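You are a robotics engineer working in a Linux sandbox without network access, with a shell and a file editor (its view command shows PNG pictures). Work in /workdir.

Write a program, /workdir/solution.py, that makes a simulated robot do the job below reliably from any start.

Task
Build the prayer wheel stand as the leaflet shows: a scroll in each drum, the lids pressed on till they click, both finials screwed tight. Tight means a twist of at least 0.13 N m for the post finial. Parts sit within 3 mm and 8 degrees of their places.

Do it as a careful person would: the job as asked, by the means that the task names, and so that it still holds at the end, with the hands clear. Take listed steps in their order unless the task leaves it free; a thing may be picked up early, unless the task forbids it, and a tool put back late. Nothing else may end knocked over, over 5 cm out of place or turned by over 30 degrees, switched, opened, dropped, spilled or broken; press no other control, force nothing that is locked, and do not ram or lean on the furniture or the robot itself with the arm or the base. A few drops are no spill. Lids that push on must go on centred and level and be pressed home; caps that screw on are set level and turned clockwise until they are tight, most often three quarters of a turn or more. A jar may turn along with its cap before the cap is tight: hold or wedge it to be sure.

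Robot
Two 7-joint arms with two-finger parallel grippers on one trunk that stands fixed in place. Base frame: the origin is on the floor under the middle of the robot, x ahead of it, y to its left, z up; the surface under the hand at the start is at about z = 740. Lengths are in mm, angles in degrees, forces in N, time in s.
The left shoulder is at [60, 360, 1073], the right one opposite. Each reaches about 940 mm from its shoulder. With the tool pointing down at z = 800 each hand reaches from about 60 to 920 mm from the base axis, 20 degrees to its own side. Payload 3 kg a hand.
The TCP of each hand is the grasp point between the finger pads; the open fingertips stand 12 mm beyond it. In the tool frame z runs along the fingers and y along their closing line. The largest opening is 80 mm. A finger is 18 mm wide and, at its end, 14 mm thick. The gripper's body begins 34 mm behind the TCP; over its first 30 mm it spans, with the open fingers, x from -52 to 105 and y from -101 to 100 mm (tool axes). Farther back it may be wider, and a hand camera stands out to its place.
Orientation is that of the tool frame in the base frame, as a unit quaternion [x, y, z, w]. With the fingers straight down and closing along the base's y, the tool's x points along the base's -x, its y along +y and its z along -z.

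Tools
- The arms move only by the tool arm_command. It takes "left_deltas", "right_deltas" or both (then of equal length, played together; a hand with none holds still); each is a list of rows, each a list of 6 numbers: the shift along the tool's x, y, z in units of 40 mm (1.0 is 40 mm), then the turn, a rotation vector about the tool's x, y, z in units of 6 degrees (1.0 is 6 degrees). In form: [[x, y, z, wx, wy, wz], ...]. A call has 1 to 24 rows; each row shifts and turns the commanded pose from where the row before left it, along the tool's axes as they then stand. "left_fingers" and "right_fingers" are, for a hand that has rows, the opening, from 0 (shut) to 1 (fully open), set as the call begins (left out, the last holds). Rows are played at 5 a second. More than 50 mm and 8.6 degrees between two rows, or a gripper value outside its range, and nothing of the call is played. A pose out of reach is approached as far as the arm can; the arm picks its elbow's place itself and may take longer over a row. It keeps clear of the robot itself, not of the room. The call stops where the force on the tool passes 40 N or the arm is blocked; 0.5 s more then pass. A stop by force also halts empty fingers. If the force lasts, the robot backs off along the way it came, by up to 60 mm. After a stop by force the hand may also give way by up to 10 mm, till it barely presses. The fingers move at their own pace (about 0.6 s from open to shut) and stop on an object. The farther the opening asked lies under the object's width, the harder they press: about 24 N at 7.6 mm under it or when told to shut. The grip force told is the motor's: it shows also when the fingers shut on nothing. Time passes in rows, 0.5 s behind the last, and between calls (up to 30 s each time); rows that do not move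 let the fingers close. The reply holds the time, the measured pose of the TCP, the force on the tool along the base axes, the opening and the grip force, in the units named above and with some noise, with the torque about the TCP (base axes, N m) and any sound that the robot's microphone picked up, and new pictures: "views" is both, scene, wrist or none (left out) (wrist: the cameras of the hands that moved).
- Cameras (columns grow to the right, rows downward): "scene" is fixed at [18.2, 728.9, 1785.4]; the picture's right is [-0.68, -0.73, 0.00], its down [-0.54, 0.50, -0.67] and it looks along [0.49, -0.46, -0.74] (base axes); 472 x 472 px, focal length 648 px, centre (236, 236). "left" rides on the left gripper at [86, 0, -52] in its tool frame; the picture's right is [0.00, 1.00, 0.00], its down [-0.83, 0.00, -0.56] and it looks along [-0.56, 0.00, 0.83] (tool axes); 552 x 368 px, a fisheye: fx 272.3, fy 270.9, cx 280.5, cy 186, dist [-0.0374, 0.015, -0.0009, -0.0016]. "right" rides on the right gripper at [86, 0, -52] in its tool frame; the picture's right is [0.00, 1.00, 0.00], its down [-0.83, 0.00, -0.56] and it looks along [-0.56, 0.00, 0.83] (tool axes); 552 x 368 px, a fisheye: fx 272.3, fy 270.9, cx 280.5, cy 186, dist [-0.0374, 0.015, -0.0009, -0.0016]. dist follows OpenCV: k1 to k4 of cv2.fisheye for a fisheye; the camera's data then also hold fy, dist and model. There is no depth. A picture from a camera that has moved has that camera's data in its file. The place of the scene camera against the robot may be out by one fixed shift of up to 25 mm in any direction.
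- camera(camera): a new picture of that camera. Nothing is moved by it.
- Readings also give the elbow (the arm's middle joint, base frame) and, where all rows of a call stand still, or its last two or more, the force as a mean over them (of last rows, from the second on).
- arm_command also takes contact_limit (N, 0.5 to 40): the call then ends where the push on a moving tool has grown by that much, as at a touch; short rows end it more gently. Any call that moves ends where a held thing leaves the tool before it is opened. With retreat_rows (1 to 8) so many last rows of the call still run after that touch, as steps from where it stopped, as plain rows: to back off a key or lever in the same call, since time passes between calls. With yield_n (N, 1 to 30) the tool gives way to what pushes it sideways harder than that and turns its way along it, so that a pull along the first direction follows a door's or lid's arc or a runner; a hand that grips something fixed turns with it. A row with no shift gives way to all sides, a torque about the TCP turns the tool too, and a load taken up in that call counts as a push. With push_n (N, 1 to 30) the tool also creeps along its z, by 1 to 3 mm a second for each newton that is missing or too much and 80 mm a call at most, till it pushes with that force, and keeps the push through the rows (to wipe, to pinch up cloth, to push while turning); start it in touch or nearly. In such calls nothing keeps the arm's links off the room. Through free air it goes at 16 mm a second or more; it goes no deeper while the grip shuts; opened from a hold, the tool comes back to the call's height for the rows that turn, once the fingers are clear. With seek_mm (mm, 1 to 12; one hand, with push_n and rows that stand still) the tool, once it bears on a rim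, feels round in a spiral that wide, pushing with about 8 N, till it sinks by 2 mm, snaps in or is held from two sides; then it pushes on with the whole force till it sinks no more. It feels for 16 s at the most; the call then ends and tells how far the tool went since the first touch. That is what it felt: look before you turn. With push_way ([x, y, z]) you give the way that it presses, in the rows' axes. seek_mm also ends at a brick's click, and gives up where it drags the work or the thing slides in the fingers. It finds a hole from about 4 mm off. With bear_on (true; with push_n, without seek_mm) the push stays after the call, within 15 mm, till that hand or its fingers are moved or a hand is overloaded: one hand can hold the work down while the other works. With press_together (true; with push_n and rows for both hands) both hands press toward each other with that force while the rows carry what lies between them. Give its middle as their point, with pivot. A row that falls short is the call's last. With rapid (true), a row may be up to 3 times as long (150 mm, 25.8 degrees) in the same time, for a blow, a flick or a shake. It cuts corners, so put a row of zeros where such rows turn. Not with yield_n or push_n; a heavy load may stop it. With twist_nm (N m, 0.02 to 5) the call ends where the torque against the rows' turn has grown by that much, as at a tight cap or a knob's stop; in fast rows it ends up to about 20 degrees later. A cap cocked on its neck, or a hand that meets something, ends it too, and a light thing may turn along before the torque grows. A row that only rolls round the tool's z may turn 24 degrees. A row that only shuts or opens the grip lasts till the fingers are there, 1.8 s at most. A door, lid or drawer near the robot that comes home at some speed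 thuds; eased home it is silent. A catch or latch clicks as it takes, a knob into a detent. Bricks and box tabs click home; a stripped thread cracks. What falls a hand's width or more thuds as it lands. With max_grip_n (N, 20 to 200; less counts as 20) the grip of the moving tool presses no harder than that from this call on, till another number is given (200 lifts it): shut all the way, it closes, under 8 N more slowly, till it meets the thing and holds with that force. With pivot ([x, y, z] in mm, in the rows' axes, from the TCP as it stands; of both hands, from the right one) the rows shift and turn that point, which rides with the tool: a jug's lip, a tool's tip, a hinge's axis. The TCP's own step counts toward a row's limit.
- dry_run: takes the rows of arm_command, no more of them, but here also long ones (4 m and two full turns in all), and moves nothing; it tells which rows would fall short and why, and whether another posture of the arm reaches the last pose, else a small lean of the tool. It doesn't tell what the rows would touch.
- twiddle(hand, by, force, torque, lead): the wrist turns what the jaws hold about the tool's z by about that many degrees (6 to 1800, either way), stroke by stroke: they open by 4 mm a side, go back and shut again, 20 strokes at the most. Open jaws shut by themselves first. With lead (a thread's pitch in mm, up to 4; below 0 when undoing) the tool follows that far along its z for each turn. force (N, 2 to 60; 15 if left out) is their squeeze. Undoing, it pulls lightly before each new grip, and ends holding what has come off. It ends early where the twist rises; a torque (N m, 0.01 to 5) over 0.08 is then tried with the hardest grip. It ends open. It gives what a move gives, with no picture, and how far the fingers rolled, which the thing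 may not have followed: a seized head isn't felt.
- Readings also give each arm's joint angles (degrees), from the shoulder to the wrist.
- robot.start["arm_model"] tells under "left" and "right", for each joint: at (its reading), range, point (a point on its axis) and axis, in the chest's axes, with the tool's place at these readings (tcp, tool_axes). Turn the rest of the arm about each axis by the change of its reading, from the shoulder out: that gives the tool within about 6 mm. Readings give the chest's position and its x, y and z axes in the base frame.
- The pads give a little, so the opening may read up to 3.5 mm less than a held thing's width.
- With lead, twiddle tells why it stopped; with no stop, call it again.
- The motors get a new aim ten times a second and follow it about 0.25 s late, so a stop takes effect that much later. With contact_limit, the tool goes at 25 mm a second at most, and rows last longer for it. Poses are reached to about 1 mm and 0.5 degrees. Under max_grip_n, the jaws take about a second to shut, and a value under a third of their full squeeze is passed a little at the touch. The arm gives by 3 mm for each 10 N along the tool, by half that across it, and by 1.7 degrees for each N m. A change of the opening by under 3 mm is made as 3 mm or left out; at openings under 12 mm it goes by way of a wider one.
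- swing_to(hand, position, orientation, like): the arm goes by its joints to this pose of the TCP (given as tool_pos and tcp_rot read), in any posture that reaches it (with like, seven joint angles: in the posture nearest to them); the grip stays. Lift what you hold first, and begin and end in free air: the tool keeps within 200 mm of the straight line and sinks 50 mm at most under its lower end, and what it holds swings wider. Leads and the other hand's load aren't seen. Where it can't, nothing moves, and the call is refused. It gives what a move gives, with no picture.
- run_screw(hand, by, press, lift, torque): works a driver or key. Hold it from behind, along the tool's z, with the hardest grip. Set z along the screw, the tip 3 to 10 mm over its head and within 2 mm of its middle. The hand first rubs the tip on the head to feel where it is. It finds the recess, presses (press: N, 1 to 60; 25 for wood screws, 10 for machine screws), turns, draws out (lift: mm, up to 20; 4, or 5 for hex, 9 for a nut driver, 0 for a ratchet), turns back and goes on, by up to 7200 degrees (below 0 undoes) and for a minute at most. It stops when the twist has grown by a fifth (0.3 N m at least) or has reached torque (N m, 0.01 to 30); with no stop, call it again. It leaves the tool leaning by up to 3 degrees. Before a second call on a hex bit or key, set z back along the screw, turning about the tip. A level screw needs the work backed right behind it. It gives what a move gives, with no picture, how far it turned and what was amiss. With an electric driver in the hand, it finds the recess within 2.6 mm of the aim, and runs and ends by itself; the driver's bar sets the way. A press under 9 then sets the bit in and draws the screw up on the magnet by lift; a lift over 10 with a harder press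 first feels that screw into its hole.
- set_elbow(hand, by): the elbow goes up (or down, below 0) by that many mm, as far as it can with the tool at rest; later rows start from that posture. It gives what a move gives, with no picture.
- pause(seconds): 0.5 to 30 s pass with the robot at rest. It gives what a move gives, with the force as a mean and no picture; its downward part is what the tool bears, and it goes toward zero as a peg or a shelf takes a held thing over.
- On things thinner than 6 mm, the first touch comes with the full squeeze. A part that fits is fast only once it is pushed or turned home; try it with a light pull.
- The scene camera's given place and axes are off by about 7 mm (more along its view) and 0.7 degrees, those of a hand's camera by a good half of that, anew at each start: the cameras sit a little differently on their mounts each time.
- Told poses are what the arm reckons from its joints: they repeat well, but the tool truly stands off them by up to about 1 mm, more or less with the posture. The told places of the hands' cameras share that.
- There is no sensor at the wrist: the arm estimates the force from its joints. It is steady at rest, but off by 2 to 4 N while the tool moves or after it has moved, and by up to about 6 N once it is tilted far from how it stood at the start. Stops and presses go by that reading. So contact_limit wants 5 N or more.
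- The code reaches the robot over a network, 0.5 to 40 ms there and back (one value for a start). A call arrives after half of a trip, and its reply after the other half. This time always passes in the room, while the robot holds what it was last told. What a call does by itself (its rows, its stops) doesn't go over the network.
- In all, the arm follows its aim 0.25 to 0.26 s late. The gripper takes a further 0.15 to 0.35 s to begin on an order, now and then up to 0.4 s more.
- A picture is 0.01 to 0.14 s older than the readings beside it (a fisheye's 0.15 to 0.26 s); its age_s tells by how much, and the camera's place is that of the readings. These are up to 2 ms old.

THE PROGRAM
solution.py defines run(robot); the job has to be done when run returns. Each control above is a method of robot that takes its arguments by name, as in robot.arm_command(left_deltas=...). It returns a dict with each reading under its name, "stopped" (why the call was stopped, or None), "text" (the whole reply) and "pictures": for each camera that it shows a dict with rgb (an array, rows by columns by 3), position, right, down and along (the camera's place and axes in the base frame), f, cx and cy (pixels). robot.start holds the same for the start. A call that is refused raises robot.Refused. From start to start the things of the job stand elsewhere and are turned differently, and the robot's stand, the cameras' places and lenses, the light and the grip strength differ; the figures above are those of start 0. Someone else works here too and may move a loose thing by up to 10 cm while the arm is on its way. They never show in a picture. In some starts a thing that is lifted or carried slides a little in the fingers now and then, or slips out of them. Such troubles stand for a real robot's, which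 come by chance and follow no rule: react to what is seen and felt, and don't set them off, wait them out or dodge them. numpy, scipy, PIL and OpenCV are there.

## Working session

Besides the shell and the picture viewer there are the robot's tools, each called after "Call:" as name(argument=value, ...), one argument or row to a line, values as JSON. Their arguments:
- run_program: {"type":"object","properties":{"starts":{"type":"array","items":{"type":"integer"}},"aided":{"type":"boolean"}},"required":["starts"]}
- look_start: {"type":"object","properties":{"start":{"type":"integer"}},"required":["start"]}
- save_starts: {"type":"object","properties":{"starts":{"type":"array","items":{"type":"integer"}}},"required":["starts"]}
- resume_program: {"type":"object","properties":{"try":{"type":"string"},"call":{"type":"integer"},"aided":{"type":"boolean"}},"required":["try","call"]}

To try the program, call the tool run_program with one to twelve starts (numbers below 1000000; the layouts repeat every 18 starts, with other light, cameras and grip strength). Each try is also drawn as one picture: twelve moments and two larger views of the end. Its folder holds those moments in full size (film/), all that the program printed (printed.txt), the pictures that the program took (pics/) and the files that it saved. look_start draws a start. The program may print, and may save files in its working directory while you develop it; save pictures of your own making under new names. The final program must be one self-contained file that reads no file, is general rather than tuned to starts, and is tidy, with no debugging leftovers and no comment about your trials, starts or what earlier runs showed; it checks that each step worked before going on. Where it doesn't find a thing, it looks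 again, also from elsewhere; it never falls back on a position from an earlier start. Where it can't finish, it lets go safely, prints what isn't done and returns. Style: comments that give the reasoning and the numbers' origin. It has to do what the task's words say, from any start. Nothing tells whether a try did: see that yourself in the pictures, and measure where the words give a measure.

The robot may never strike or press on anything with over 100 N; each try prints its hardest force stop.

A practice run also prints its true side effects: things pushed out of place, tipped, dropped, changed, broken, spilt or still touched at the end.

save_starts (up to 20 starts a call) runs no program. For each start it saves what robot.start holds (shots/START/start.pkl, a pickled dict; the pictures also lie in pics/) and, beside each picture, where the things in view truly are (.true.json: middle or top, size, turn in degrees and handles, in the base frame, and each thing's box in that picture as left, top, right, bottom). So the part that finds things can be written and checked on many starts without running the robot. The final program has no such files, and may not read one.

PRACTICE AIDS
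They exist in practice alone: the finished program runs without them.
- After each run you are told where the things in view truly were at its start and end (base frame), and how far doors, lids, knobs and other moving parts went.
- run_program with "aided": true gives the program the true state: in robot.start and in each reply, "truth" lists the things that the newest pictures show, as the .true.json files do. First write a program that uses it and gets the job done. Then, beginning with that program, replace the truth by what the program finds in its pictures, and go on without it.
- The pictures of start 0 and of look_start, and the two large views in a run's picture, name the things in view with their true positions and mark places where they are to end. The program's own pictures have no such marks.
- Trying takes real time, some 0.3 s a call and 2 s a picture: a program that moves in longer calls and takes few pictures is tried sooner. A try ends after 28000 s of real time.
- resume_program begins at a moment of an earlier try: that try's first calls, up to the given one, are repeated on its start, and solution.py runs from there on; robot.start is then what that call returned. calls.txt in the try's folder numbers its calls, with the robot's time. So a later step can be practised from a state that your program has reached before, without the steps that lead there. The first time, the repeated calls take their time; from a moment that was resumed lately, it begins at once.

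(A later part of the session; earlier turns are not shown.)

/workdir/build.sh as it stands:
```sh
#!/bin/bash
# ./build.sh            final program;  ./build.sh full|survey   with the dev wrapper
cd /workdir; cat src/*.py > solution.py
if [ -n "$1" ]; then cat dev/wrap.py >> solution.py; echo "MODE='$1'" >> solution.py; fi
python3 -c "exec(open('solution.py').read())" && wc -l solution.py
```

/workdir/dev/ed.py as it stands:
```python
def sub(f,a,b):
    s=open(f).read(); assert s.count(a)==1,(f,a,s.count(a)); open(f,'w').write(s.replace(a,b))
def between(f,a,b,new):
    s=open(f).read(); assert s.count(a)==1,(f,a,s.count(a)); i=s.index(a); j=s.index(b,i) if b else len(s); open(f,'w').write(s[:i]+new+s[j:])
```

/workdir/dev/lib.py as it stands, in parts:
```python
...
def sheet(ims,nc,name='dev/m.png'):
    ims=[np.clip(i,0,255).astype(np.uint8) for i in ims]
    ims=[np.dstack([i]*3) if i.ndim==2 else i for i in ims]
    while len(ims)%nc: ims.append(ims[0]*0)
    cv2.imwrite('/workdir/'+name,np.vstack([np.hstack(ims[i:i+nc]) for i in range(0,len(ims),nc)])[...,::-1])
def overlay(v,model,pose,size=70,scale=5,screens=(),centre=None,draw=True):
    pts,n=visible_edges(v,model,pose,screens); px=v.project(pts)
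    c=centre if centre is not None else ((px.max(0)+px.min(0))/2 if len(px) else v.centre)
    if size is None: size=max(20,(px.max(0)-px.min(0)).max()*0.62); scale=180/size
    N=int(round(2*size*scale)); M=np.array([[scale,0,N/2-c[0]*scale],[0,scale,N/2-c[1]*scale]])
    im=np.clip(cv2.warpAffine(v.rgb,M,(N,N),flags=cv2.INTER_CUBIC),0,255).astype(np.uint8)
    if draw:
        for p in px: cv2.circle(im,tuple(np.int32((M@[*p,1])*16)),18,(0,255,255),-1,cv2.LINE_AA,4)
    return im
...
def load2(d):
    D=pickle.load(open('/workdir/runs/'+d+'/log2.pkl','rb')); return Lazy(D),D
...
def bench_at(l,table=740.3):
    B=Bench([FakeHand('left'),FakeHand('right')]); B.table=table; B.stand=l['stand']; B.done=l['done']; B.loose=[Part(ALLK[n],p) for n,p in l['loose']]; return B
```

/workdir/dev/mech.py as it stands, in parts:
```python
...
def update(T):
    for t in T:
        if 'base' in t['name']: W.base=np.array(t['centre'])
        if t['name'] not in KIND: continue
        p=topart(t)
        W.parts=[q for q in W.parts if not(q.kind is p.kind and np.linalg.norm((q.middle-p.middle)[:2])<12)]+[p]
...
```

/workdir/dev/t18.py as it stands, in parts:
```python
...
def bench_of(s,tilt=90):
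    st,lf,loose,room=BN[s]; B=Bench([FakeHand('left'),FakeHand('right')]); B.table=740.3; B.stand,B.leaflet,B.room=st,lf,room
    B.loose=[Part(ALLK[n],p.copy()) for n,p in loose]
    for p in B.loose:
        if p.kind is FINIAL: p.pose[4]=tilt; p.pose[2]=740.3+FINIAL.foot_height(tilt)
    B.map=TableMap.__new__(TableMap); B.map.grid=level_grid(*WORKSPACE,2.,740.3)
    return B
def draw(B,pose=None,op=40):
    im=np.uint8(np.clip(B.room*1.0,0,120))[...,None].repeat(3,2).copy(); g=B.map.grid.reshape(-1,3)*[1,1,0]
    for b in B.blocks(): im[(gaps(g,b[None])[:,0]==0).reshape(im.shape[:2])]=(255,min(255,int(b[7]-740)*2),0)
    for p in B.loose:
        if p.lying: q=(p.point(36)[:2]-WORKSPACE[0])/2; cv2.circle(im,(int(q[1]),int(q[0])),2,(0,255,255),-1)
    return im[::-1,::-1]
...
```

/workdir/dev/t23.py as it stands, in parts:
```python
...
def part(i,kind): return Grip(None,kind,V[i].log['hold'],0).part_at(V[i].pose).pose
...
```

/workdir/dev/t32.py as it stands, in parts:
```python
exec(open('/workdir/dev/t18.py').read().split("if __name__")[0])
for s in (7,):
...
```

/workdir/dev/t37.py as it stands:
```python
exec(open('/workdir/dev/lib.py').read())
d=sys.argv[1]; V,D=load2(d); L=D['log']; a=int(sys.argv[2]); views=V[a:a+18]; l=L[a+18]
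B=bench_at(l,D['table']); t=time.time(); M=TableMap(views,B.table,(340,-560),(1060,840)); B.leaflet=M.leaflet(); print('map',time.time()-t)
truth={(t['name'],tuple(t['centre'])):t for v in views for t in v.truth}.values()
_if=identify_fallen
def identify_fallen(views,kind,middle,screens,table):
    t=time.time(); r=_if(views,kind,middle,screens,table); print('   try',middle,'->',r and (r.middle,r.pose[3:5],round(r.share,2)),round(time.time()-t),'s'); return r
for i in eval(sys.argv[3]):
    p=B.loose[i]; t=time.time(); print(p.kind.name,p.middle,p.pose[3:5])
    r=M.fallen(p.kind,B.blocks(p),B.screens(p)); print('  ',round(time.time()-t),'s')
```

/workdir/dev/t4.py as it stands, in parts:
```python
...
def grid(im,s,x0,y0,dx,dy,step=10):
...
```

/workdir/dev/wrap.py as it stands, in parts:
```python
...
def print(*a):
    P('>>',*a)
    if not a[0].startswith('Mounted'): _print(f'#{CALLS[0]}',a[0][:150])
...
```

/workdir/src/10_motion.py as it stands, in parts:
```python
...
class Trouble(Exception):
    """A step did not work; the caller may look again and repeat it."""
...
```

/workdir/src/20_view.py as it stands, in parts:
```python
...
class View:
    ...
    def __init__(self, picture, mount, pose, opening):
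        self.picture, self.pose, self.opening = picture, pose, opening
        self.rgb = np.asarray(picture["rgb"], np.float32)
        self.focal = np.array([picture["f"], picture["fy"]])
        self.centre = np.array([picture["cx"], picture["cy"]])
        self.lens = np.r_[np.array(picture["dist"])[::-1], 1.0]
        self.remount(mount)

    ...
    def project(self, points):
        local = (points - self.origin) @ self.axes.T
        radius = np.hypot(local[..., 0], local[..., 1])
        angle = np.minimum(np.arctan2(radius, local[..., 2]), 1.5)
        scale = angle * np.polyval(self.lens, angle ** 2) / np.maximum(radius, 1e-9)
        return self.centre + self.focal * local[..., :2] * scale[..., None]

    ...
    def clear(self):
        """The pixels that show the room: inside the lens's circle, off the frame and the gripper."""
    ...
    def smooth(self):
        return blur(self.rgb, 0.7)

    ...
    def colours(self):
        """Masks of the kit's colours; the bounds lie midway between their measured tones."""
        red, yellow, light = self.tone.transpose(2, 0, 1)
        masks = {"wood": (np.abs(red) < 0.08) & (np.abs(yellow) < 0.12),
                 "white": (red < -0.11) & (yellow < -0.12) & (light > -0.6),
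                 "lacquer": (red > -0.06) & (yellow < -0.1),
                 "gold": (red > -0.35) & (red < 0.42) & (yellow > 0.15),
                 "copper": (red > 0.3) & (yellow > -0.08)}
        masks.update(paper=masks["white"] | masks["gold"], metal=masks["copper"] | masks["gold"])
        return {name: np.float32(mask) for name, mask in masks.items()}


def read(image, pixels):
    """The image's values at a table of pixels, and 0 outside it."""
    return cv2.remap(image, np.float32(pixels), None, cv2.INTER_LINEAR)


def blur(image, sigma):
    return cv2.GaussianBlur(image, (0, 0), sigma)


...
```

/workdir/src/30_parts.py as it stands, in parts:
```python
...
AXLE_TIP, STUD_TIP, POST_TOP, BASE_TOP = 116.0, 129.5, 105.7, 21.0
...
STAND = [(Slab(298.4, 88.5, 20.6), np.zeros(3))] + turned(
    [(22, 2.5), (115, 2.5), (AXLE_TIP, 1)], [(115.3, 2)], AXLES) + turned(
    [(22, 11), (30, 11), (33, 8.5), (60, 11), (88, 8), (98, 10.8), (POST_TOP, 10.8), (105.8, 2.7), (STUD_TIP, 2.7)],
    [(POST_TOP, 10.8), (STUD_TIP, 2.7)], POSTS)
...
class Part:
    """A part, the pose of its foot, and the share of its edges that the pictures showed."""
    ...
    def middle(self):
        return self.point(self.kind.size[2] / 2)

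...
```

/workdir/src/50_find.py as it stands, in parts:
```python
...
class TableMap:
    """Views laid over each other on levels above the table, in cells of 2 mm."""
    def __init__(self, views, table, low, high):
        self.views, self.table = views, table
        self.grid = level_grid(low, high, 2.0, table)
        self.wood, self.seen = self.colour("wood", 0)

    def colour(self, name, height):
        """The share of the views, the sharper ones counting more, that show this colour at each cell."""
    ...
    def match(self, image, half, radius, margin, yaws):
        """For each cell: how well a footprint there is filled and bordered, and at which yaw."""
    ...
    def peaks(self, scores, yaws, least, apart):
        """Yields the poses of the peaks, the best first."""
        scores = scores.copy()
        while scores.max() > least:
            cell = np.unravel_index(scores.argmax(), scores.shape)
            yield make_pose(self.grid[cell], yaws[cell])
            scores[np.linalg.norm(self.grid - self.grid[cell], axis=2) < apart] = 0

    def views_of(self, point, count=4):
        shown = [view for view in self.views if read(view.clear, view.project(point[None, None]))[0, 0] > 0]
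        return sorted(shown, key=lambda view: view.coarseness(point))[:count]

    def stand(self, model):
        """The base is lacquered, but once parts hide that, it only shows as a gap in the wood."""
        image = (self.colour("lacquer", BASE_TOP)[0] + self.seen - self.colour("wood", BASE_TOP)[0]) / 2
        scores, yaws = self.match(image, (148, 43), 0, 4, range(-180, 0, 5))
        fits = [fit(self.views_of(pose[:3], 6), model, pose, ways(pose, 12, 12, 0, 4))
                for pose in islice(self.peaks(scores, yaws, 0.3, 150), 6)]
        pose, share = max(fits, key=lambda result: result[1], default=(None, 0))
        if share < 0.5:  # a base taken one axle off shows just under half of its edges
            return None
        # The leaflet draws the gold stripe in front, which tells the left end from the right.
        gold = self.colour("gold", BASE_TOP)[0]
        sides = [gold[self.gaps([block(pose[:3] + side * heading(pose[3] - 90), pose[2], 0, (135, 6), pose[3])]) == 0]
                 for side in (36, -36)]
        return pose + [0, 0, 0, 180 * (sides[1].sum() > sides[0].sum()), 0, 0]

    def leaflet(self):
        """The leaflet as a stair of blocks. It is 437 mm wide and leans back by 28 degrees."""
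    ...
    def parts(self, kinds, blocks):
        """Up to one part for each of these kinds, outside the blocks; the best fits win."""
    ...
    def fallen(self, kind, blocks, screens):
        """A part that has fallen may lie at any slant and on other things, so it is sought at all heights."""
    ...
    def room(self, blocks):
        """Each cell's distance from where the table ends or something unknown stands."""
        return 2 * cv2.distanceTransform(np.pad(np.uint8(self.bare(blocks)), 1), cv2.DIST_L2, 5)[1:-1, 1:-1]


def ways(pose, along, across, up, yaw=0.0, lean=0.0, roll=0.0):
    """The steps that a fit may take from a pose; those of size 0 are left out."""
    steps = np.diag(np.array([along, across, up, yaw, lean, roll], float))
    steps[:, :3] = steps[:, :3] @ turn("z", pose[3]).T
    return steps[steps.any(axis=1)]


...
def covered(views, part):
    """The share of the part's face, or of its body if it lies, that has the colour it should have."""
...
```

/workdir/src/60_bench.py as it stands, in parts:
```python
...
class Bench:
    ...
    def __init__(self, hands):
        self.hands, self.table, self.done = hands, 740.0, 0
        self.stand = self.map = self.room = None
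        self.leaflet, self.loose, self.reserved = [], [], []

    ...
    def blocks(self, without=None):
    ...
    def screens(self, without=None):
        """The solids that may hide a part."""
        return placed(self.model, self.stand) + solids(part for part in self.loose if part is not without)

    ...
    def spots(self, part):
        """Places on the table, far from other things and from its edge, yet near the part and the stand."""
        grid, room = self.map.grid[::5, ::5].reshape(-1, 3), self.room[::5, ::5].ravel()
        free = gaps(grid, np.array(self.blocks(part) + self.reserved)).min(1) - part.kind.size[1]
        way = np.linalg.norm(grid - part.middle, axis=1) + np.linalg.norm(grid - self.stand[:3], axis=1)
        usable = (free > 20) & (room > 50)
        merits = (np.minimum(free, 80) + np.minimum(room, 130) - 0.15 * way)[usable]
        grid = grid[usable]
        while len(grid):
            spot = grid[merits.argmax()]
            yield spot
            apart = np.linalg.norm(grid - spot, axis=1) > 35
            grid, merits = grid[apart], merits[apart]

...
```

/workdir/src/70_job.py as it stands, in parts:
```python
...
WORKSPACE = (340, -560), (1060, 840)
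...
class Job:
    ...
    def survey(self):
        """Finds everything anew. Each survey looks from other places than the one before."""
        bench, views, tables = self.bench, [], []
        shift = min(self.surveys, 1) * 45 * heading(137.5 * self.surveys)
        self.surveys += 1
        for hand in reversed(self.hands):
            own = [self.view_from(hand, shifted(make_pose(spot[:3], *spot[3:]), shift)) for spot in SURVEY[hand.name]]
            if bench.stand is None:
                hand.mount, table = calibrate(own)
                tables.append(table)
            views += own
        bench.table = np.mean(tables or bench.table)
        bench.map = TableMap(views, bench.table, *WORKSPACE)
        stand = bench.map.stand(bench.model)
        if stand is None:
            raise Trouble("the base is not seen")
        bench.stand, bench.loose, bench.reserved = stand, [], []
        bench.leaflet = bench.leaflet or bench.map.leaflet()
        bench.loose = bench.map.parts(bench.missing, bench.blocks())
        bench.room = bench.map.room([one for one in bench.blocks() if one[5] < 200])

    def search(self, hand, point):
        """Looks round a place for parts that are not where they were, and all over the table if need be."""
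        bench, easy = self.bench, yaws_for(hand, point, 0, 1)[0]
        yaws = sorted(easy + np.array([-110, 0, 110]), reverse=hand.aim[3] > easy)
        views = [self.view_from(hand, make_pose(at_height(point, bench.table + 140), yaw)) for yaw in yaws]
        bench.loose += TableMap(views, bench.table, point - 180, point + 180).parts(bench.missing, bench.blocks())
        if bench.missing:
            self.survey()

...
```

```bash
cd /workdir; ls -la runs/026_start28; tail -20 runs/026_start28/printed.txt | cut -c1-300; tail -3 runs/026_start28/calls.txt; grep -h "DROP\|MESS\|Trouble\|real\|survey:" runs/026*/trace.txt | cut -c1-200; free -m
```

```text
total 1516
drwxr-xr-x  4 agent agent    4096 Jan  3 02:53 .
drwxr-xr-x 59 agent agent    4096 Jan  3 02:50 ..
-rw-r--r--  1 agent agent    2284 Jan  1  1970 calls.txt
drwxr-xr-x  2 agent agent    4096 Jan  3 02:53 film
-rw-r--r--  1 agent agent 1447483 Jan  1  1970 film.png
drwxr-xr-x  2 agent agent    4096 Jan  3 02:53 pics
-rw-r--r--  1 agent agent       0 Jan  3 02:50 printed.txt
-rw-r--r--  1 agent agent   78357 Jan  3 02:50 solution.py
100 187.7 s arm_command
101 191.1 s arm_command
102 192.0 s arm_command
#38   survey: table 740.35 stand [650.4 199.4 740.4 -90.1] leaf [867.0 238.0 1.0 0.0] missing [] mounts ['[-3.17 3.39 1.17 0.15 0.34 -0.10]', '[-3.33 4.20 -6.39 0.22 0.21 0.09]']
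#46   DROP blue drum 43 15 None
#99   survey: table 740.35 stand [650.4 199.6 740.4 -90.1] leaf [867.0 238.0 1.0 0.0] missing ['blue drum'] mounts ['[-3.17 3.39 1.17 0.15 0.34 -0.10]', '[-3.33 4.20 -6.39 0.22 0.21 0.09]']
#108  DROP ring 0 30 thud
#116  DROP red drum 130 45 thud
#125  DROP scroll -43 52 thud
#133  DROP lid 87 15 None
#142  DROP green drum -87 58 thud
#151  DROP ring -130 58 thud
#151  MESS survey from pic 47
#190  survey: table 740.35 stand [650.4 199.7 740.4 -90.1] leaf [867.0 238.0 1.0 0.0] missing ['ring', 'ring', 'ring', 'blue drum', 'red drum', 'green drum', 'lid'] mounts ['[-3.17 3.39 1.17 0.15 0.34
#196  real 342 s; pics 65
#38   survey: table 740.46 stand [650.2 250.1 740.5 -90.0] leaf [847.2 165.7 1.0 -0.1] missing [] mounts ['[3.25 -0.45 -4.80 -0.28 -0.17 -0.19]', '[0.91 1.26 -6.12 0.02 0.10 0.15]']
#175  DROP scroll -130 52 thud
#183  DROP lid 65 15 None
#191  DROP scroll 0 58 thud
#199  DROP lid -65 58 thud
#210  DROP lid 130 15 thud
#210  MESS survey from pic 54
#248  survey: table 740.46 stand [650.5 250.5 740.5 -90.0] leaf [847.2 165.7 1.0 -0.1] missing ['scroll', 'lid', 'lid', 'lid'] mounts ['[3.25 -0.45 -4.80 -0.28 -0.17 -0.19]', '[0.91 1.26 -6.12 0.02 0.
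#253  real 439 s; pics 72
#40   survey: table 739.66 stand [649.6 100.7 739.7 -90.1] leaf [853.0 70.0 1.0 0.0] missing ['finial'] mounts ['[3.71 1.71 1.65 0.34 0.31 0.39]', '[2.22 -0.04 -2.01 -0.18 0.20 0.03]']
#48   DROP blue drum 43 58 thud
#56   DROP red drum 130 30 thud
#65   DROP scroll -130 15 None
#73   DROP lid 0 30 thud
#83   DROP green drum 87 52 None
#83   MESS survey from pic 23
#122  survey: table 739.66 stand [649.8 100.6 739.7 -89.9] leaf [853.0 70.0 1.0 0.0] missing ['blue drum', 'red drum', 'green drum', 'lid'] mounts ['[3.71 1.71 1.65 0.34 0.31 0.39]', '[2.22 -0.04 -2.0
#126  real 222 s; pics 41
#38   survey: table 740.04 stand [650.5 249.4 740.0 -90.0] leaf [861.8 205.3 1.0 -0.2] missing [] mounts ['[0.48 2.06 0.71 -0.08 -0.17 0.19]', '[3.97 0.72 -8.79 -0.59 0.60 -0.05]']
#180  DROP scroll 0 45 None
#188  DROP lid -65 45 None
#196  DROP scroll -130 15 None
#205  DROP lid 65 58 thud
#205  MESS survey from pic 53
#244  survey: table 740.04 stand [651.2 249.7 740.0 -90.0] leaf [861.8 205.3 1.0 -0.2] missing ['scroll', 'lid', 'lid'] mounts ['[0.48 2.06 0.71 -0.08 -0.17 0.19]', '[3.97 0.72 -8.79 -0.59 0.60 -0.05]
#248  real 425 s; pics 71
#40   survey: table 740.56 stand [700.5 100.7 740.6 -90.0] leaf [891.4 161.5 1.0 -0.2] missing [] mounts ['[-1.39 -0.10 -5.59 0.15 -0.27 0.63]', '[4.74 -2.26 -1.76 0.20 0.17 0.54]']
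#48   DROP blue drum -43 15 thud
#56   DROP red drum 130 45 thud
#65   DROP scroll 0 30 thud
#73   DROP lid -130 15 None
#81   DROP green drum -87 45 thud
#81   MESS survey from pic 23
#123  survey: table 740.56 stand [700.4 100.6 740.6 -90.0] leaf [891.4 161.5 1.0 -0.2] missing ['blue drum', 'red drum', 'green drum', 'scroll'] mounts ['[-1.39 -0.10 -5.59 0.15 -0.27 0.63]', '[4.74 -
#126  real 233 s; pics 41
               total        used        free      shared  buff/cache   available
Mem:            3984         280        3785          13          83        3703
Swap:              0           0           0
```

View /workdir/dev/m0.png

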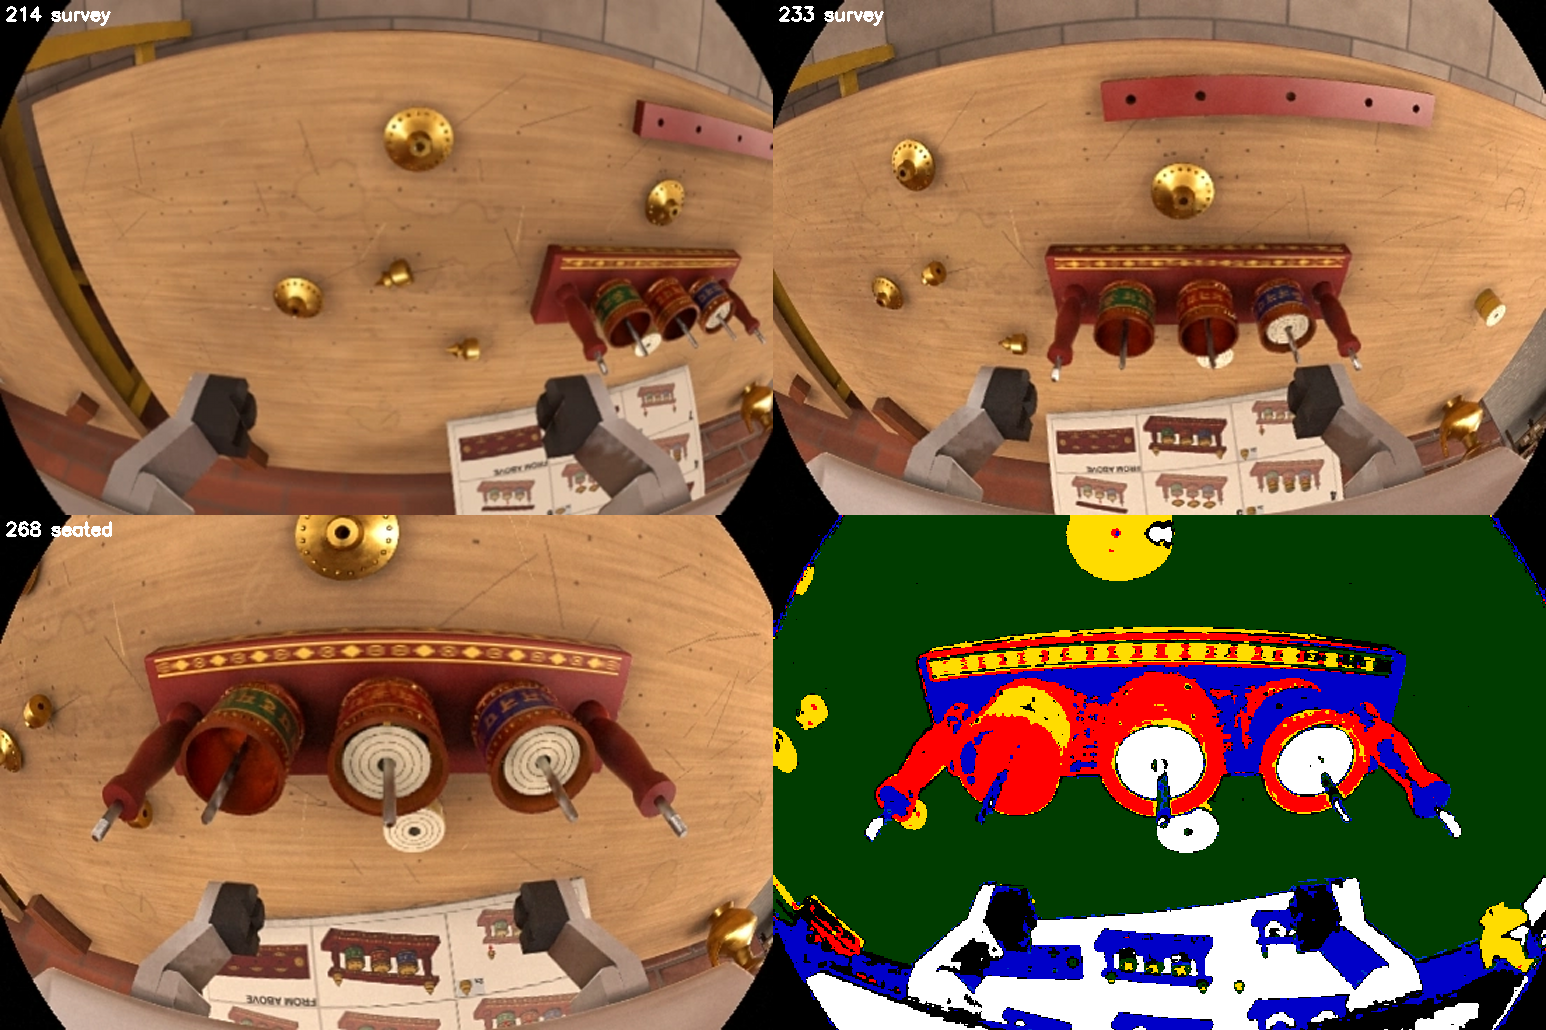

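```bash
cd /workdir; cat > dev/t38.py <<'E'
exec(open('/workdir/dev/lib.py').read())
_fit=fit; R=[]
def fit(*a,**k):
    r=_fit(*a,**k); R.append(r); return r
for d in sys.argv[1:]:
    V,D=load2(d); L=D['log']; i=18
    while i<len(L):
        if L[i]['tag']=='survey' and i+18<=len(L):
            B=bench_at(L[i],D['table']); M=TableMap(V[i:i+18],B.table,(340,-560),(1060,840))
            for name,m in (('model',B.model),('bare',STAND)):
                R.clear(); M.stand(m); print(d,i,'done',B.done,name,[(tuple((p-B.stand)[[0,1,3]].round().astype(int).tolist()),round(float(s),2)) for p,s in R])
            i+=18
        else: i+=1
E
python3 dev/t38.py 026_start30 026_start33 025_start26 025_start24 024_start16 024_start3 026_start35
```

```text
026_start30 54 done 6 model [((-95, -31, 4), 0.29), ((217, -160, -1), 0.32), ((122, -742, -90), 0.27)]
026_start30 54 done 6 bare [((-95, -30, 4), 0.31), ((218, -160, -1), 0.36), ((114, -742, -90), 0.25)]
026_start33 53 done 6 model [((-108, 11, -10), 0.32), ((223, -121, -10), 0.33), ((103, -742, -90), 0.22), ((255, 12, -19), 0.32)]
026_start33 53 done 6 bare [((-109, 3, -10), 0.36), ((224, -126, -11), 0.31), ((124, -741, -90), 0.24), ((256, 11, -18), 0.32)]
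025_start26 57 done 7 model [((0, 0, 0), 0.72), ((262, -72, 13), 0.33), ((245, 85, 6), 0.34), ((-162, 67, 3), 0.27)]
025_start26 57 done 7 bare [((0, 0, 0), 0.71), ((265, -72, 11), 0.36), ((249, 82, 15), 0.34), ((-162, 65, 3), 0.31)]
025_start24 86 done 11 model [((0, 0, 0), 0.7), ((-10, -714, -89), 0.19), ((-156, 27, 3), 0.2), ((205, -130, -6), 0.32)]
025_start24 86 done 11 bare [((0, 0, 0), 0.66), ((0, -696, -89), 0.18), ((-159, 31, -1), 0.26), ((212, -132, -4), 0.35)]
024_start16 34 done 2 model [((0, 0, 0), 0.82), ((-151, 34, -2), 0.31), ((203, -149, -1), 0.33)]
024_start16 34 done 2 bare [((0, 0, 0), 0.8), ((-155, 36, -4), 0.33), ((211, -136, -4), 0.33)]
024_start16 99 done 11 model [((1, -1, 0), 0.7), ((-137, 42, 0), 0.27), ((207, -134, -2), 0.34), ((-261, -599, 0), 0.26)]
024_start16 99 done 11 bare [((0, -1, 0), 0.64), ((-154, 34, -4), 0.39), ((218, -139, 3), 0.37), ((-261, -598, 0), 0.28)]
024_start3 69 done 9 model [((0, 0, 0), 0.71), ((-146, 69, -2), 0.25), ((215, -1, -3), 0.31), ((162, 742, -90), 0.39), ((232, 132, -13), 0.33)]
024_start3 69 done 9 bare [((0, 0, 0), 0.71), ((-143, 63, -1), 0.29), ((214, 0, -3), 0.31), ((167, 742, -90), 0.42), ((233, 131, -13), 0.34)]
024_start3 87 done 9 model [((0, 0, 0), 0.72), ((-137, 71, -6), 0.3), ((218, 0, -9), 0.29), ((-261, -550, 0), 0.28)]
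024_start3 87 done 9 bare [((0, 0, 0), 0.68), ((-129, 60, -2), 0.32), ((219, 1, -7), 0.31), ((-261, -553, 0), 0.31)]
026_start35 23 done 0 model [((0, 0, 0), 0.73), ((208, -11, -6), 0.34), ((231, 122, -1), 0.38), ((-98, -172, 2), 0.28)]
026_start35 23 done 0 bare [((0, 0, 0), 0.73), ((208, -11, -6), 0.34), ((231, 122, -1), 0.38), ((-98, -172, 2), 0.28)]
```

```bash
cd /workdir && python3 - <<'E'
exec(open('dev/ed.py').read())
f='src/20_view.py'
sub(f,'''        self.rgb = np.asarray(picture["rgb"], np.float32)
''','''        self.rgb = np.asarray(picture["rgb"])
''')
sub(f,"blur(self.rgb, 0.7)","blur(np.float32(self.rgb), 0.7)")
sub(f,'''        masks.update(paper=masks["white"] | masks["gold"], metal=masks["copper"] | masks["gold"])
        return {name: np.float32(mask) for name, mask in masks.items()}
''','''        return {**masks, "paper": masks["white"] | masks["gold"], "metal": masks["copper"] | masks["gold"]}
''')
sub(f,"cv2.remap(image, np.float32(pixels)","cv2.remap(np.asarray(image, np.float32), np.float32(pixels)")
f='src/50_find.py'
between(f,'''    def stand(self, model):''','''        pose, share = max(fits''','''    def stand(self, model, last):
        """The base is lacquered, but once parts hide that, it only shows as a gap in the wood."""
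        image = (self.colour("lacquer", BASE_TOP)[0] + self.seen - self.colour("wood", BASE_TOP)[0]) / 2
        poses = list(islice(self.peaks(*self.match(image, (148, 43), 0, 4, range(-180, 0, 5)), 0.3, 75), 14))
        fits = [fit(self.views_of(pose[:3], 6), model, pose, ways(pose, 12, 12, 0, 4))
                for pose in poses + [last] if pose is not None]
''')
f='src/60_bench.py'
s=open(f).read().replace("self.map.grid","self.grid").replace("self.stand = self.map = self.room","self.stand = self.grid = self.room"); open(f,'w').write(s)
f='src/70_job.py'
between(f,'''        bench.map = TableMap(views''','''    def search(''','''        scene = TableMap(views, bench.table, *WORKSPACE)
        stand = scene.stand(bench.model, bench.stand)
        if stand is None:
            raise Trouble("the base is not seen")
        bench.stand, bench.leaflet, bench.loose, bench.reserved = stand, bench.leaflet or scene.leaflet(), [], []
        bench.loose = scene.parts(bench.missing, bench.blocks())
        bench.grid, bench.room = scene.grid, scene.room([one for one in bench.blocks() if one[5] < 200])

''')
sub('dev/t18.py',"B.map=TableMap.__new__(TableMap); B.map.grid=","B.grid=")
sub('dev/t18.py',"B.map.grid.reshape","B.grid.reshape")
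sub('dev/t37.py',"M.stand(B.model)","M.stand(B.model,None)")
sub('dev/lib.py',"cv2.warpAffine(v.rgb,","cv2.warpAffine(np.float32(v.rgb),")
E
python3 dev/t37.py 026_start29 026_start30 026_start32; cp dev/m.png dev/m0.png; python3 dev/t37.py 026_start33 026_start35
```

```text
026_start29 missing ['ring', 'ring', 'ring', 'blue drum', 'red drum', 'green drum', 'lid'] ghosts []
    shell bearing ring [606.0, 330.0, 766.0] yaw -54.0 tilt 0
    blue prayer drum [632.0, 157.0, 787.0] yaw -130.0 tilt 0
    shell bearing ring [635.0, 200.0, 766.0] yaw 89.0 tilt 0
    red prayer drum [521.0, 72.0, 767.0] yaw -77.0 tilt 90
    shell bearing ring [562.0, 102.0, 745.0] yaw -9.0 tilt 0
    green prayer drum [524.0, 311.0, 767.0] yaw 90.0 tilt 90
    drum lid [574.0, 80.0, 758.0] yaw -105.0 tilt 16
026_start30 missing ['scroll', 'lid', 'lid', 'lid'] ghosts []
    mantra scroll [553.0, 391.0, 759.0] yaw -102.0 tilt 90
    drum lid [553.0, 318.0, 754.0] yaw -174.0 tilt 173
    drum lid [562.0, 95.0, 763.0] yaw 47.0 tilt 37
    drum lid [583.0, 186.0, 754.0] yaw 97.0 tilt 168
026_start32 missing ['blue drum', 'red drum', 'green drum', 'lid'] ghosts []
    blue prayer drum [497.0, 246.0, 766.0] yaw -62.0 tilt 90
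    red prayer drum [590.0, -19.0, 784.0] yaw -116.0 tilt 12
    green prayer drum [535.0, 21.0, 775.0] yaw 62.0 tilt 30
    drum lid [607.0, 102.0, 774.0] yaw 159.0 tilt 0
026_start33 missing ['scroll', 'scroll', 'lid', 'lid'] ghosts [('finial', array([826., -75., 750.]), np.float64(0.7))]
    mantra scroll [571.0, 363.0, 759.0] yaw 1.0 tilt 90
    mantra scroll [564.0, 281.0, 760.0] yaw -6.0 tilt 180
    drum lid [560.0, 247.0, 755.0] yaw 91.0 tilt 134
    drum lid [579.0, 314.0, 755.0] yaw 5.0 tilt 135
    post finial [815.0, -86.0, 753.0] yaw -106.0 tilt 90
026_start35 missing ['blue drum', 'red drum', 'green drum', 'scroll'] ghosts []
    blue prayer drum [690.0, 142.0, 787.0] yaw -34.0 tilt 0
    red prayer drum [598.0, -39.0, 780.0] yaw -91.0 tilt 90
    mantra scroll [658.0, 97.0, 782.0] yaw 117.0 tilt 0
    green prayer drum [558.0, 188.0, 767.0] yaw 90.0 tilt 90
```

View /workdir/dev/m0.png

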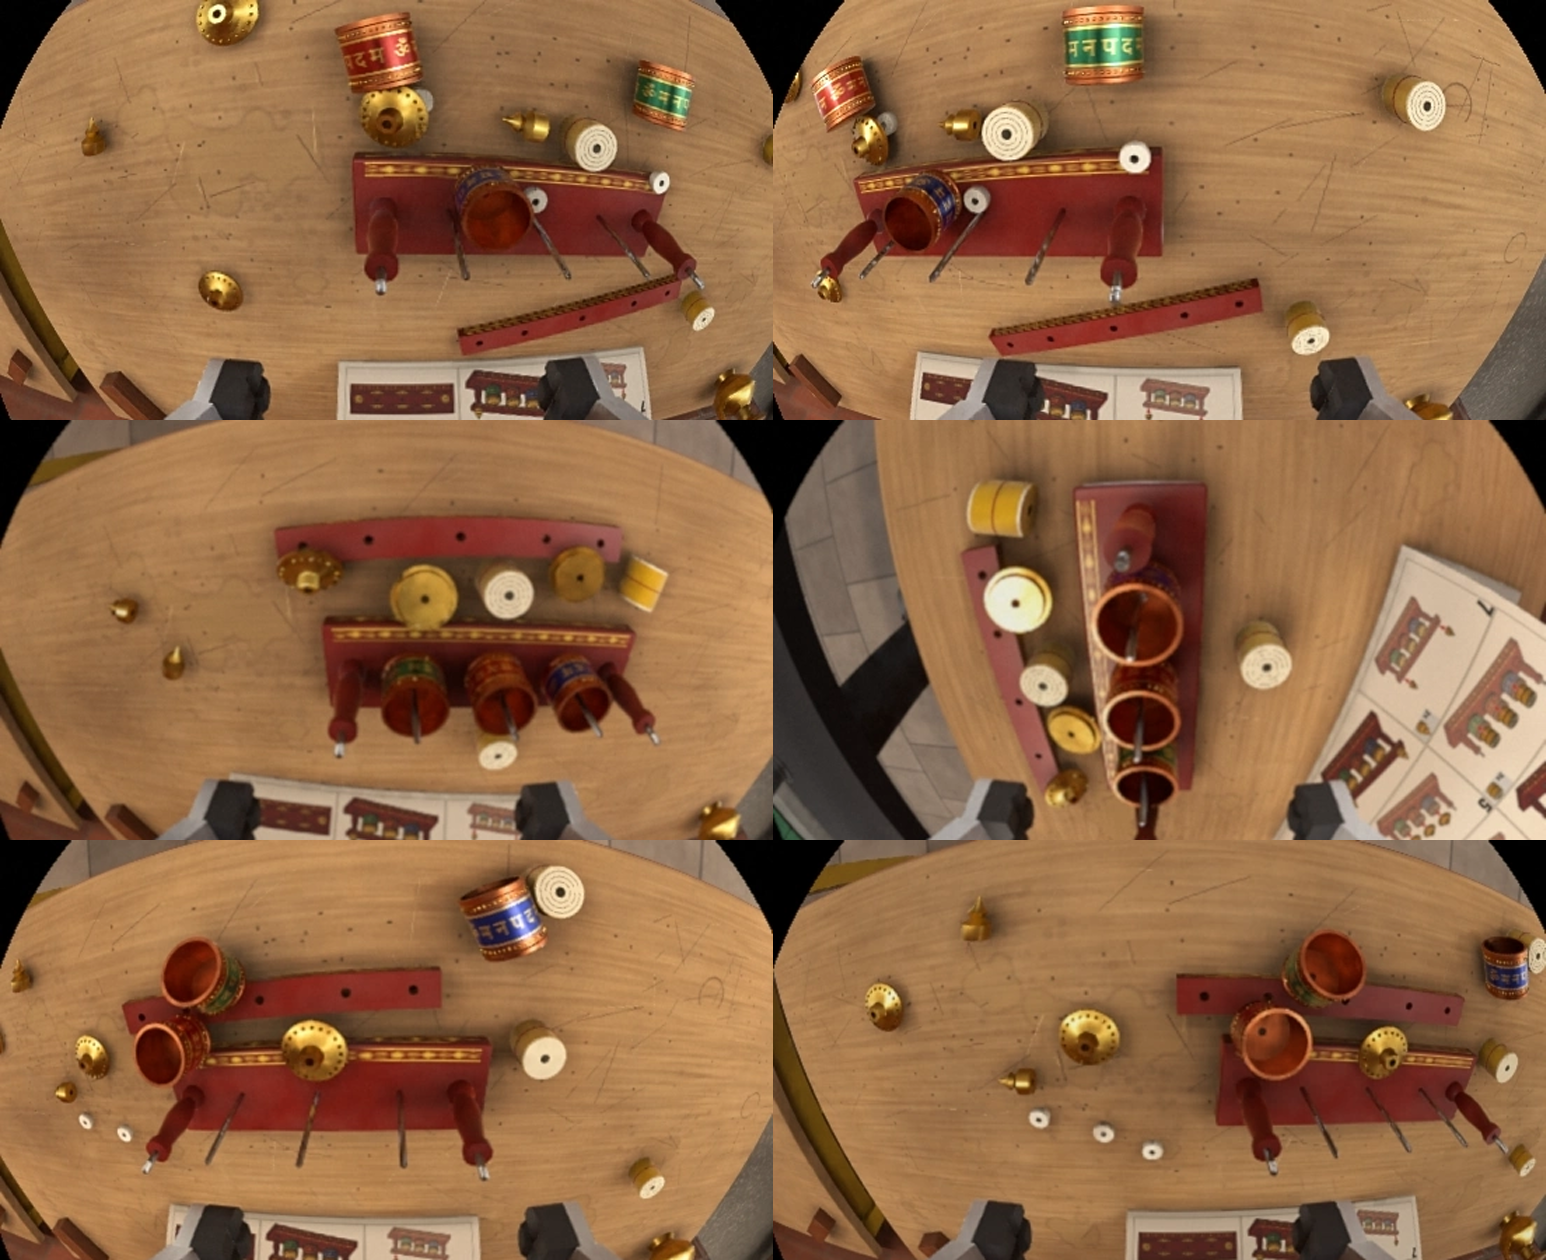

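```bash
cd /workdir; cat > dev/t39.py <<'E'
exec(open('/workdir/dev/t37.py').read().split("if __name__")[0])
_if=identify_fallen; _m=measure; LAST=[0]
def measure(views,part,span,screens=(),rise=0):
    turning = 4 if part.kind.long else 2 * span if part.lying else 0
    pose, share = fit(views, part.kind.model, part.pose, ways(part.pose, span, span, rise, turning), screens)
    LAST[0]=Part(part.kind,pose,share); return _m(views,part,span,screens,rise)
def near(p): 
    t=min(ODD,key=lambda t:np.linalg.norm(p-t['centre'])); d=np.linalg.norm(p-t['centre'])
    return f"{t['name']} t{t['tilt']} d{(p-t['centre']).round()}" if d<35 else '-'
def identify_fallen(views,kind,middle,screens,table):
    r=_if(views,kind,middle,screens,table); q=LAST[0]
    print('     try',middle.round(),'[',near(middle),'] ->','OK ' if r else 'no ',q.pose[3:5].round(),f'share {q.share:.2f} cov {covered(views,q):.2f} [',near(q.middle),']',flush=True); return r
for d in sys.argv[1:]:
    B,views,ODD,ghosts=scene(d); print(d)
    for kind in B.missing:
        print('  ',kind.name); r=B.map.fallen(kind,B.blocks(),B.screens())
        if r: B.loose.append(r)
E
(python3 dev/t39.py 026_start29 026_start30 > /tmp/a.txt &  python3 dev/t39.py 026_start32 026_start33 026_start35 > /tmp/b.txt; wait); cat /tmp/a.txt /tmp/b.txt | sed 's/shell bearing //g; s/ prayer//g; s/mantra //g'
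```

```text
026_start29
   ring
     try [1058.  126.  746.] [ - ] -> OK  [149.  80.] share 0.59 cov 0.67 [ - ]
   ring
     try [606. 334. 770.] [ ring t0 d[0. 4. 4.] ] -> OK  [107.   0.] share 0.97 cov 1.00 [ ring t0 d[-0.  0.  1.] ]
   ring
     try [634. 202. 770.] [ ring t0 d[-1.  2.  4.] ] -> OK  [-13.   0.] share 0.95 cov 0.93 [ ring t0 d[-0.  0.  1.] ]
   blue drum
     try [634. 158. 810.] [ blue drum t0 d[ 2.  1. 23.] ] -> no  [-180.   57.] share 0.62 cov 0.38 [ blue drum t0 d[-1.  3. 26.] ]
     try [ 954. -396.  754.] [ - ] -> no  [ 15. 157.] share 0.23 cov 0.95 [ - ]
     try [ 744. -114.  778.] [ - ] -> no  [-158.  139.] share 0.26 cov 0.61 [ - ]
     try [1004. -378.  754.] [ - ] -> no  [ 21. 157.] share 0.15 cov 0.79 [ - ]
   red drum
     try [634. 158. 810.] [ blue drum t0 d[ 2.  1. 23.] ] -> no  [-180.   57.] share 0.62 cov 0.38 [ blue drum t0 d[-1.  3. 26.] ]
     try [ 954. -396.  754.] [ - ] -> no  [ 15. 157.] share 0.23 cov 0.95 [ - ]
     try [ 744. -114.  778.] [ - ] -> no  [-158.  139.] share 0.26 cov 0.61 [ - ]
     try [1004. -378.  754.] [ - ] -> no  [ 21. 157.] share 0.15 cov 0.79 [ - ]
   green drum
     try [634. 158. 810.] [ blue drum t0 d[ 2.  1. 23.] ] -> no  [-180.   57.] share 0.62 cov 0.38 [ blue drum t0 d[-1.  3. 26.] ]
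     try [ 954. -396.  754.] [ - ] -> no  [ 15. 157.] share 0.23 cov 0.95 [ - ]
     try [ 744. -114.  778.] [ - ] -> no  [-158.  139.] share 0.26 cov 0.61 [ - ]
     try [1004. -378.  754.] [ - ] -> no  [ 21. 157.] share 0.15 cov 0.79 [ - ]
   lid
     try [ 950. -390.  754.] [ - ] -> no  [155. 154.] share 0.35 cov 0.47 [ - ]
     try [570.  80. 754.] [ drum lid t16 d[-4.  0. -4.] ] -> OK  [118.  16.] share 0.72 cov 0.84 [ drum lid t16 d[-0.  0.  1.] ]
026_start30
   scroll
     try [ 934. -406.  770.] [ - ] -> no  [ 75. 162.] share 0.36 cov 0.06 [ - ]
     try [ 930. -342.  770.] [ - ] -> no  [-182.  112.] share 0.41 cov 0.51 [ - ]
     try [554. 392. 770.] [ scroll t90 d[ 1.  1. 11.] ] -> OK  [168.  90.] share 0.76 cov 0.79 [ scroll t90 d[1. 0. 1.] ]
   lid
     try [564.  96. 754.] [ drum lid t37 d[ 2.  1. -9.] ] -> OK  [-178.   38.] share 0.66 cov 0.94 [ drum lid t37 d[-1. -0.  1.] ]
   lid
     try [ 944. -342.  762.] [ - ] -> no  [155. 155.] share 0.39 cov 0.58 [ - ]
     try [556. 316. 754.] [ drum lid t173 d[ 3. -2.  0.] ] -> OK  [ 25. 171.] share 0.83 cov 0.81 [ drum lid t173 d[ 0. -1.  0.] ]
   lid
     try [ 944. -342.  762.] [ - ] -> no  [155. 155.] share 0.39 cov 0.58 [ - ]
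     try [584. 188. 754.] [ drum lid t168 d[1. 2. 0.] ] -> OK  [150. 167.] share 0.86 cov 0.77 [ drum lid t168 d[-0. -1.  1.] ]
026_start32
   blue drum
     try [606. 104. 778.] [ drum lid t0 d[-1.  2.  4.] ] -> no  [  2. 112.] share 0.47 cov 0.15 [ drum lid t0 d[-8.  2. -3.] ]
     try [526.  28. 786.] [ green drum t30 d[-9.  7. 11.] ] -> OK  [ 1. 30.] share 0.62 cov 0.82 [ green drum t30 d[-1.  1. -1.] ]
   red drum
     try [606. 104. 778.] [ drum lid t0 d[-1.  2.  4.] ] -> no  [  2. 112.] share 0.47 cov 0.15 [ drum lid t0 d[-8.  2. -3.] ]
     try [ 422. -526.  778.] [ - ] -> OK  [-180.  112.] share 0.81 cov 0.97 [ - ]
   green drum
     try [606. 104. 778.] [ drum lid t0 d[-1.  2.  4.] ] -> no  [  2. 112.] share 0.47 cov 0.15 [ drum lid t0 d[-8.  2. -3.] ]
     try [ 414. -560.  762.] [ - ] -> OK  [180. 112.] share 0.91 cov 0.73 [ - ]
   lid
     try [598. 102. 770.] [ drum lid t0 d[-9.  0. -4.] ] -> OK  [-12. 178.] share 0.88 cov 0.95 [ drum lid t0 d[ -2.   1. -10.] ]
026_start33
   scroll
     try [ 942. -404.  762.] [ - ] -> no  [144. 106.] share 0.35 cov 0.12 [ - ]
     try [ 932. -342.  770.] [ - ] -> no  [167. 115.] share 0.38 cov 0.30 [ - ]
     try [966. 420. 794.] [ - ] -> no  [176. 110.] share 0.38 cov 0.35 [ - ]
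     try [848. 138. 794.] [ - ] -> no  [140. 121.] share 0.50 cov 0.05 [ - ]
   scroll
     try [ 942. -404.  762.] [ - ] -> no  [144. 106.] share 0.35 cov 0.12 [ - ]
     try [ 932. -342.  770.] [ - ] -> no  [167. 115.] share 0.38 cov 0.30 [ - ]
     try [966. 420. 794.] [ - ] -> no  [176. 110.] share 0.38 cov 0.35 [ - ]
     try [848. 138. 794.] [ - ] -> no  [140. 121.] share 0.50 cov 0.05 [ - ]
   lid
     try [ 952. -336.  754.] [ - ] -> no  [155. 154.] share 0.37 cov 0.37 [ - ]
     try [558. 242. 762.] [ drum lid t134 d[-2. -5.  7.] ] -> no  [-107.  122.] share 0.38 cov 0.87 [ drum lid t134 d[0. 1. 5.] ]
     try [568. 362. 770.] [ scroll t90 d[-3. -1. 11.] ] -> no  [ 48. 139.] share 0.49 cov 0.73 [ scroll t90 d[-2. -3. -4.] ]
     try [798. -86. 778.] [ post finial t90 d[-17.   0.  25.] ] -> OK  [178.  37.] share 0.55 cov 0.52 [ post finial t90 d[-16.   9.  11.] ]
   lid
     try [ 952. -336.  754.] [ - ] -> no  [155. 154.] share 0.37 cov 0.37 [ - ]
     try [558. 242. 762.] [ drum lid t134 d[-2. -5.  7.] ] -> no  [-107.  122.] share 0.38 cov 0.87 [ drum lid t134 d[0. 1. 5.] ]
     try [568. 362. 770.] [ scroll t90 d[-3. -1. 11.] ] -> no  [ 48. 139.] share 0.49 cov 0.73 [ scroll t90 d[-2. -3. -4.] ]
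     try [574. 308. 762.] [ drum lid t135 d[-5. -6.  7.] ] -> OK  [ 97. 130.] share 0.58 cov 0.97 [ drum lid t135 d[ 1. -0.  3.] ]
026_start35
   blue drum
     try [ 796. -144.  803.] [ - ] -> no  [179. 145.] share 0.35 cov 0.57 [ - ]
     try [694. 144. 803.] [ blue drum t0 d[ 4.  2. 16.] ] -> no  [176.  92.] share 0.53 cov 0.44 [ blue drum t0 d[-8.  1.  7.] ]
     try [ 700. -114.  779.] [ - ] -> no  [-166.  143.] share 0.36 cov 0.71 [ - ]
     try [788. 196. 795.] [ - ] -> no  [175.  33.] share 0.36 cov 0.02 [ - ]
   red drum
     try [ 796. -144.  803.] [ - ] -> no  [179. 145.] share 0.35 cov 0.57 [ - ]
     try [694. 144. 803.] [ blue drum t0 d[ 4.  2. 16.] ] -> no  [176.  92.] share 0.53 cov 0.44 [ blue drum t0 d[-8.  1.  7.] ]
     try [ 700. -114.  779.] [ - ] -> no  [-166.  143.] share 0.36 cov 0.71 [ - ]
     try [788. 196. 795.] [ - ] -> no  [175.  33.] share 0.36 cov 0.02 [ - ]
   green drum
     try [ 796. -144.  803.] [ - ] -> no  [179. 145.] share 0.35 cov 0.57 [ - ]
     try [694. 144. 803.] [ blue drum t0 d[ 4.  2. 16.] ] -> no  [176.  92.] share 0.53 cov 0.44 [ blue drum t0 d[-8.  1.  7.] ]
     try [ 700. -114.  779.] [ - ] -> no  [-166.  143.] share 0.36 cov 0.71 [ - ]
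     try [788. 196. 795.] [ - ] -> no  [175.  33.] share 0.36 cov 0.02 [ - ]
   scroll
     try [960. 688. 763.] [ - ] -> no  [-137.  110.] share 0.41 cov 0.29 [ - ]
     try [938. 232. 867.] [ - ] -> no  [145. 119.] share 0.46 cov 0.65 [ - ]
     try [ 796. -144.  795.] [ - ] -> no  [-169.  129.] share 0.49 cov 0.74 [ - ]
     try [910.  60. 867.] [ - ] -> no  [110. 108.] share 0.54 cov 0.42 [ - ]
```

```bash
cd /workdir; cat > dev/t40.py <<'E'
exec(open('/workdir/dev/t37.py').read().split("if __name__")[0])
ims=[]
for d in ('026_start30','026_start33','026_start35','026_start29'):
    B,views,ODD,ghosts=scene(d)
    for t in ODD:
        if t['tilt']>80 and 'finial' not in t['name'] and len(ims)<24:
            c=np.array(t['centre'])
            for v in B.map.views_of(c,3): ims.append(overlay(v,STAND,B.stand,32,4,centre=v.project(c),draw=False))
sheet(ims,6)
E
python3 dev/t40.py
```

```text
(no output)
```

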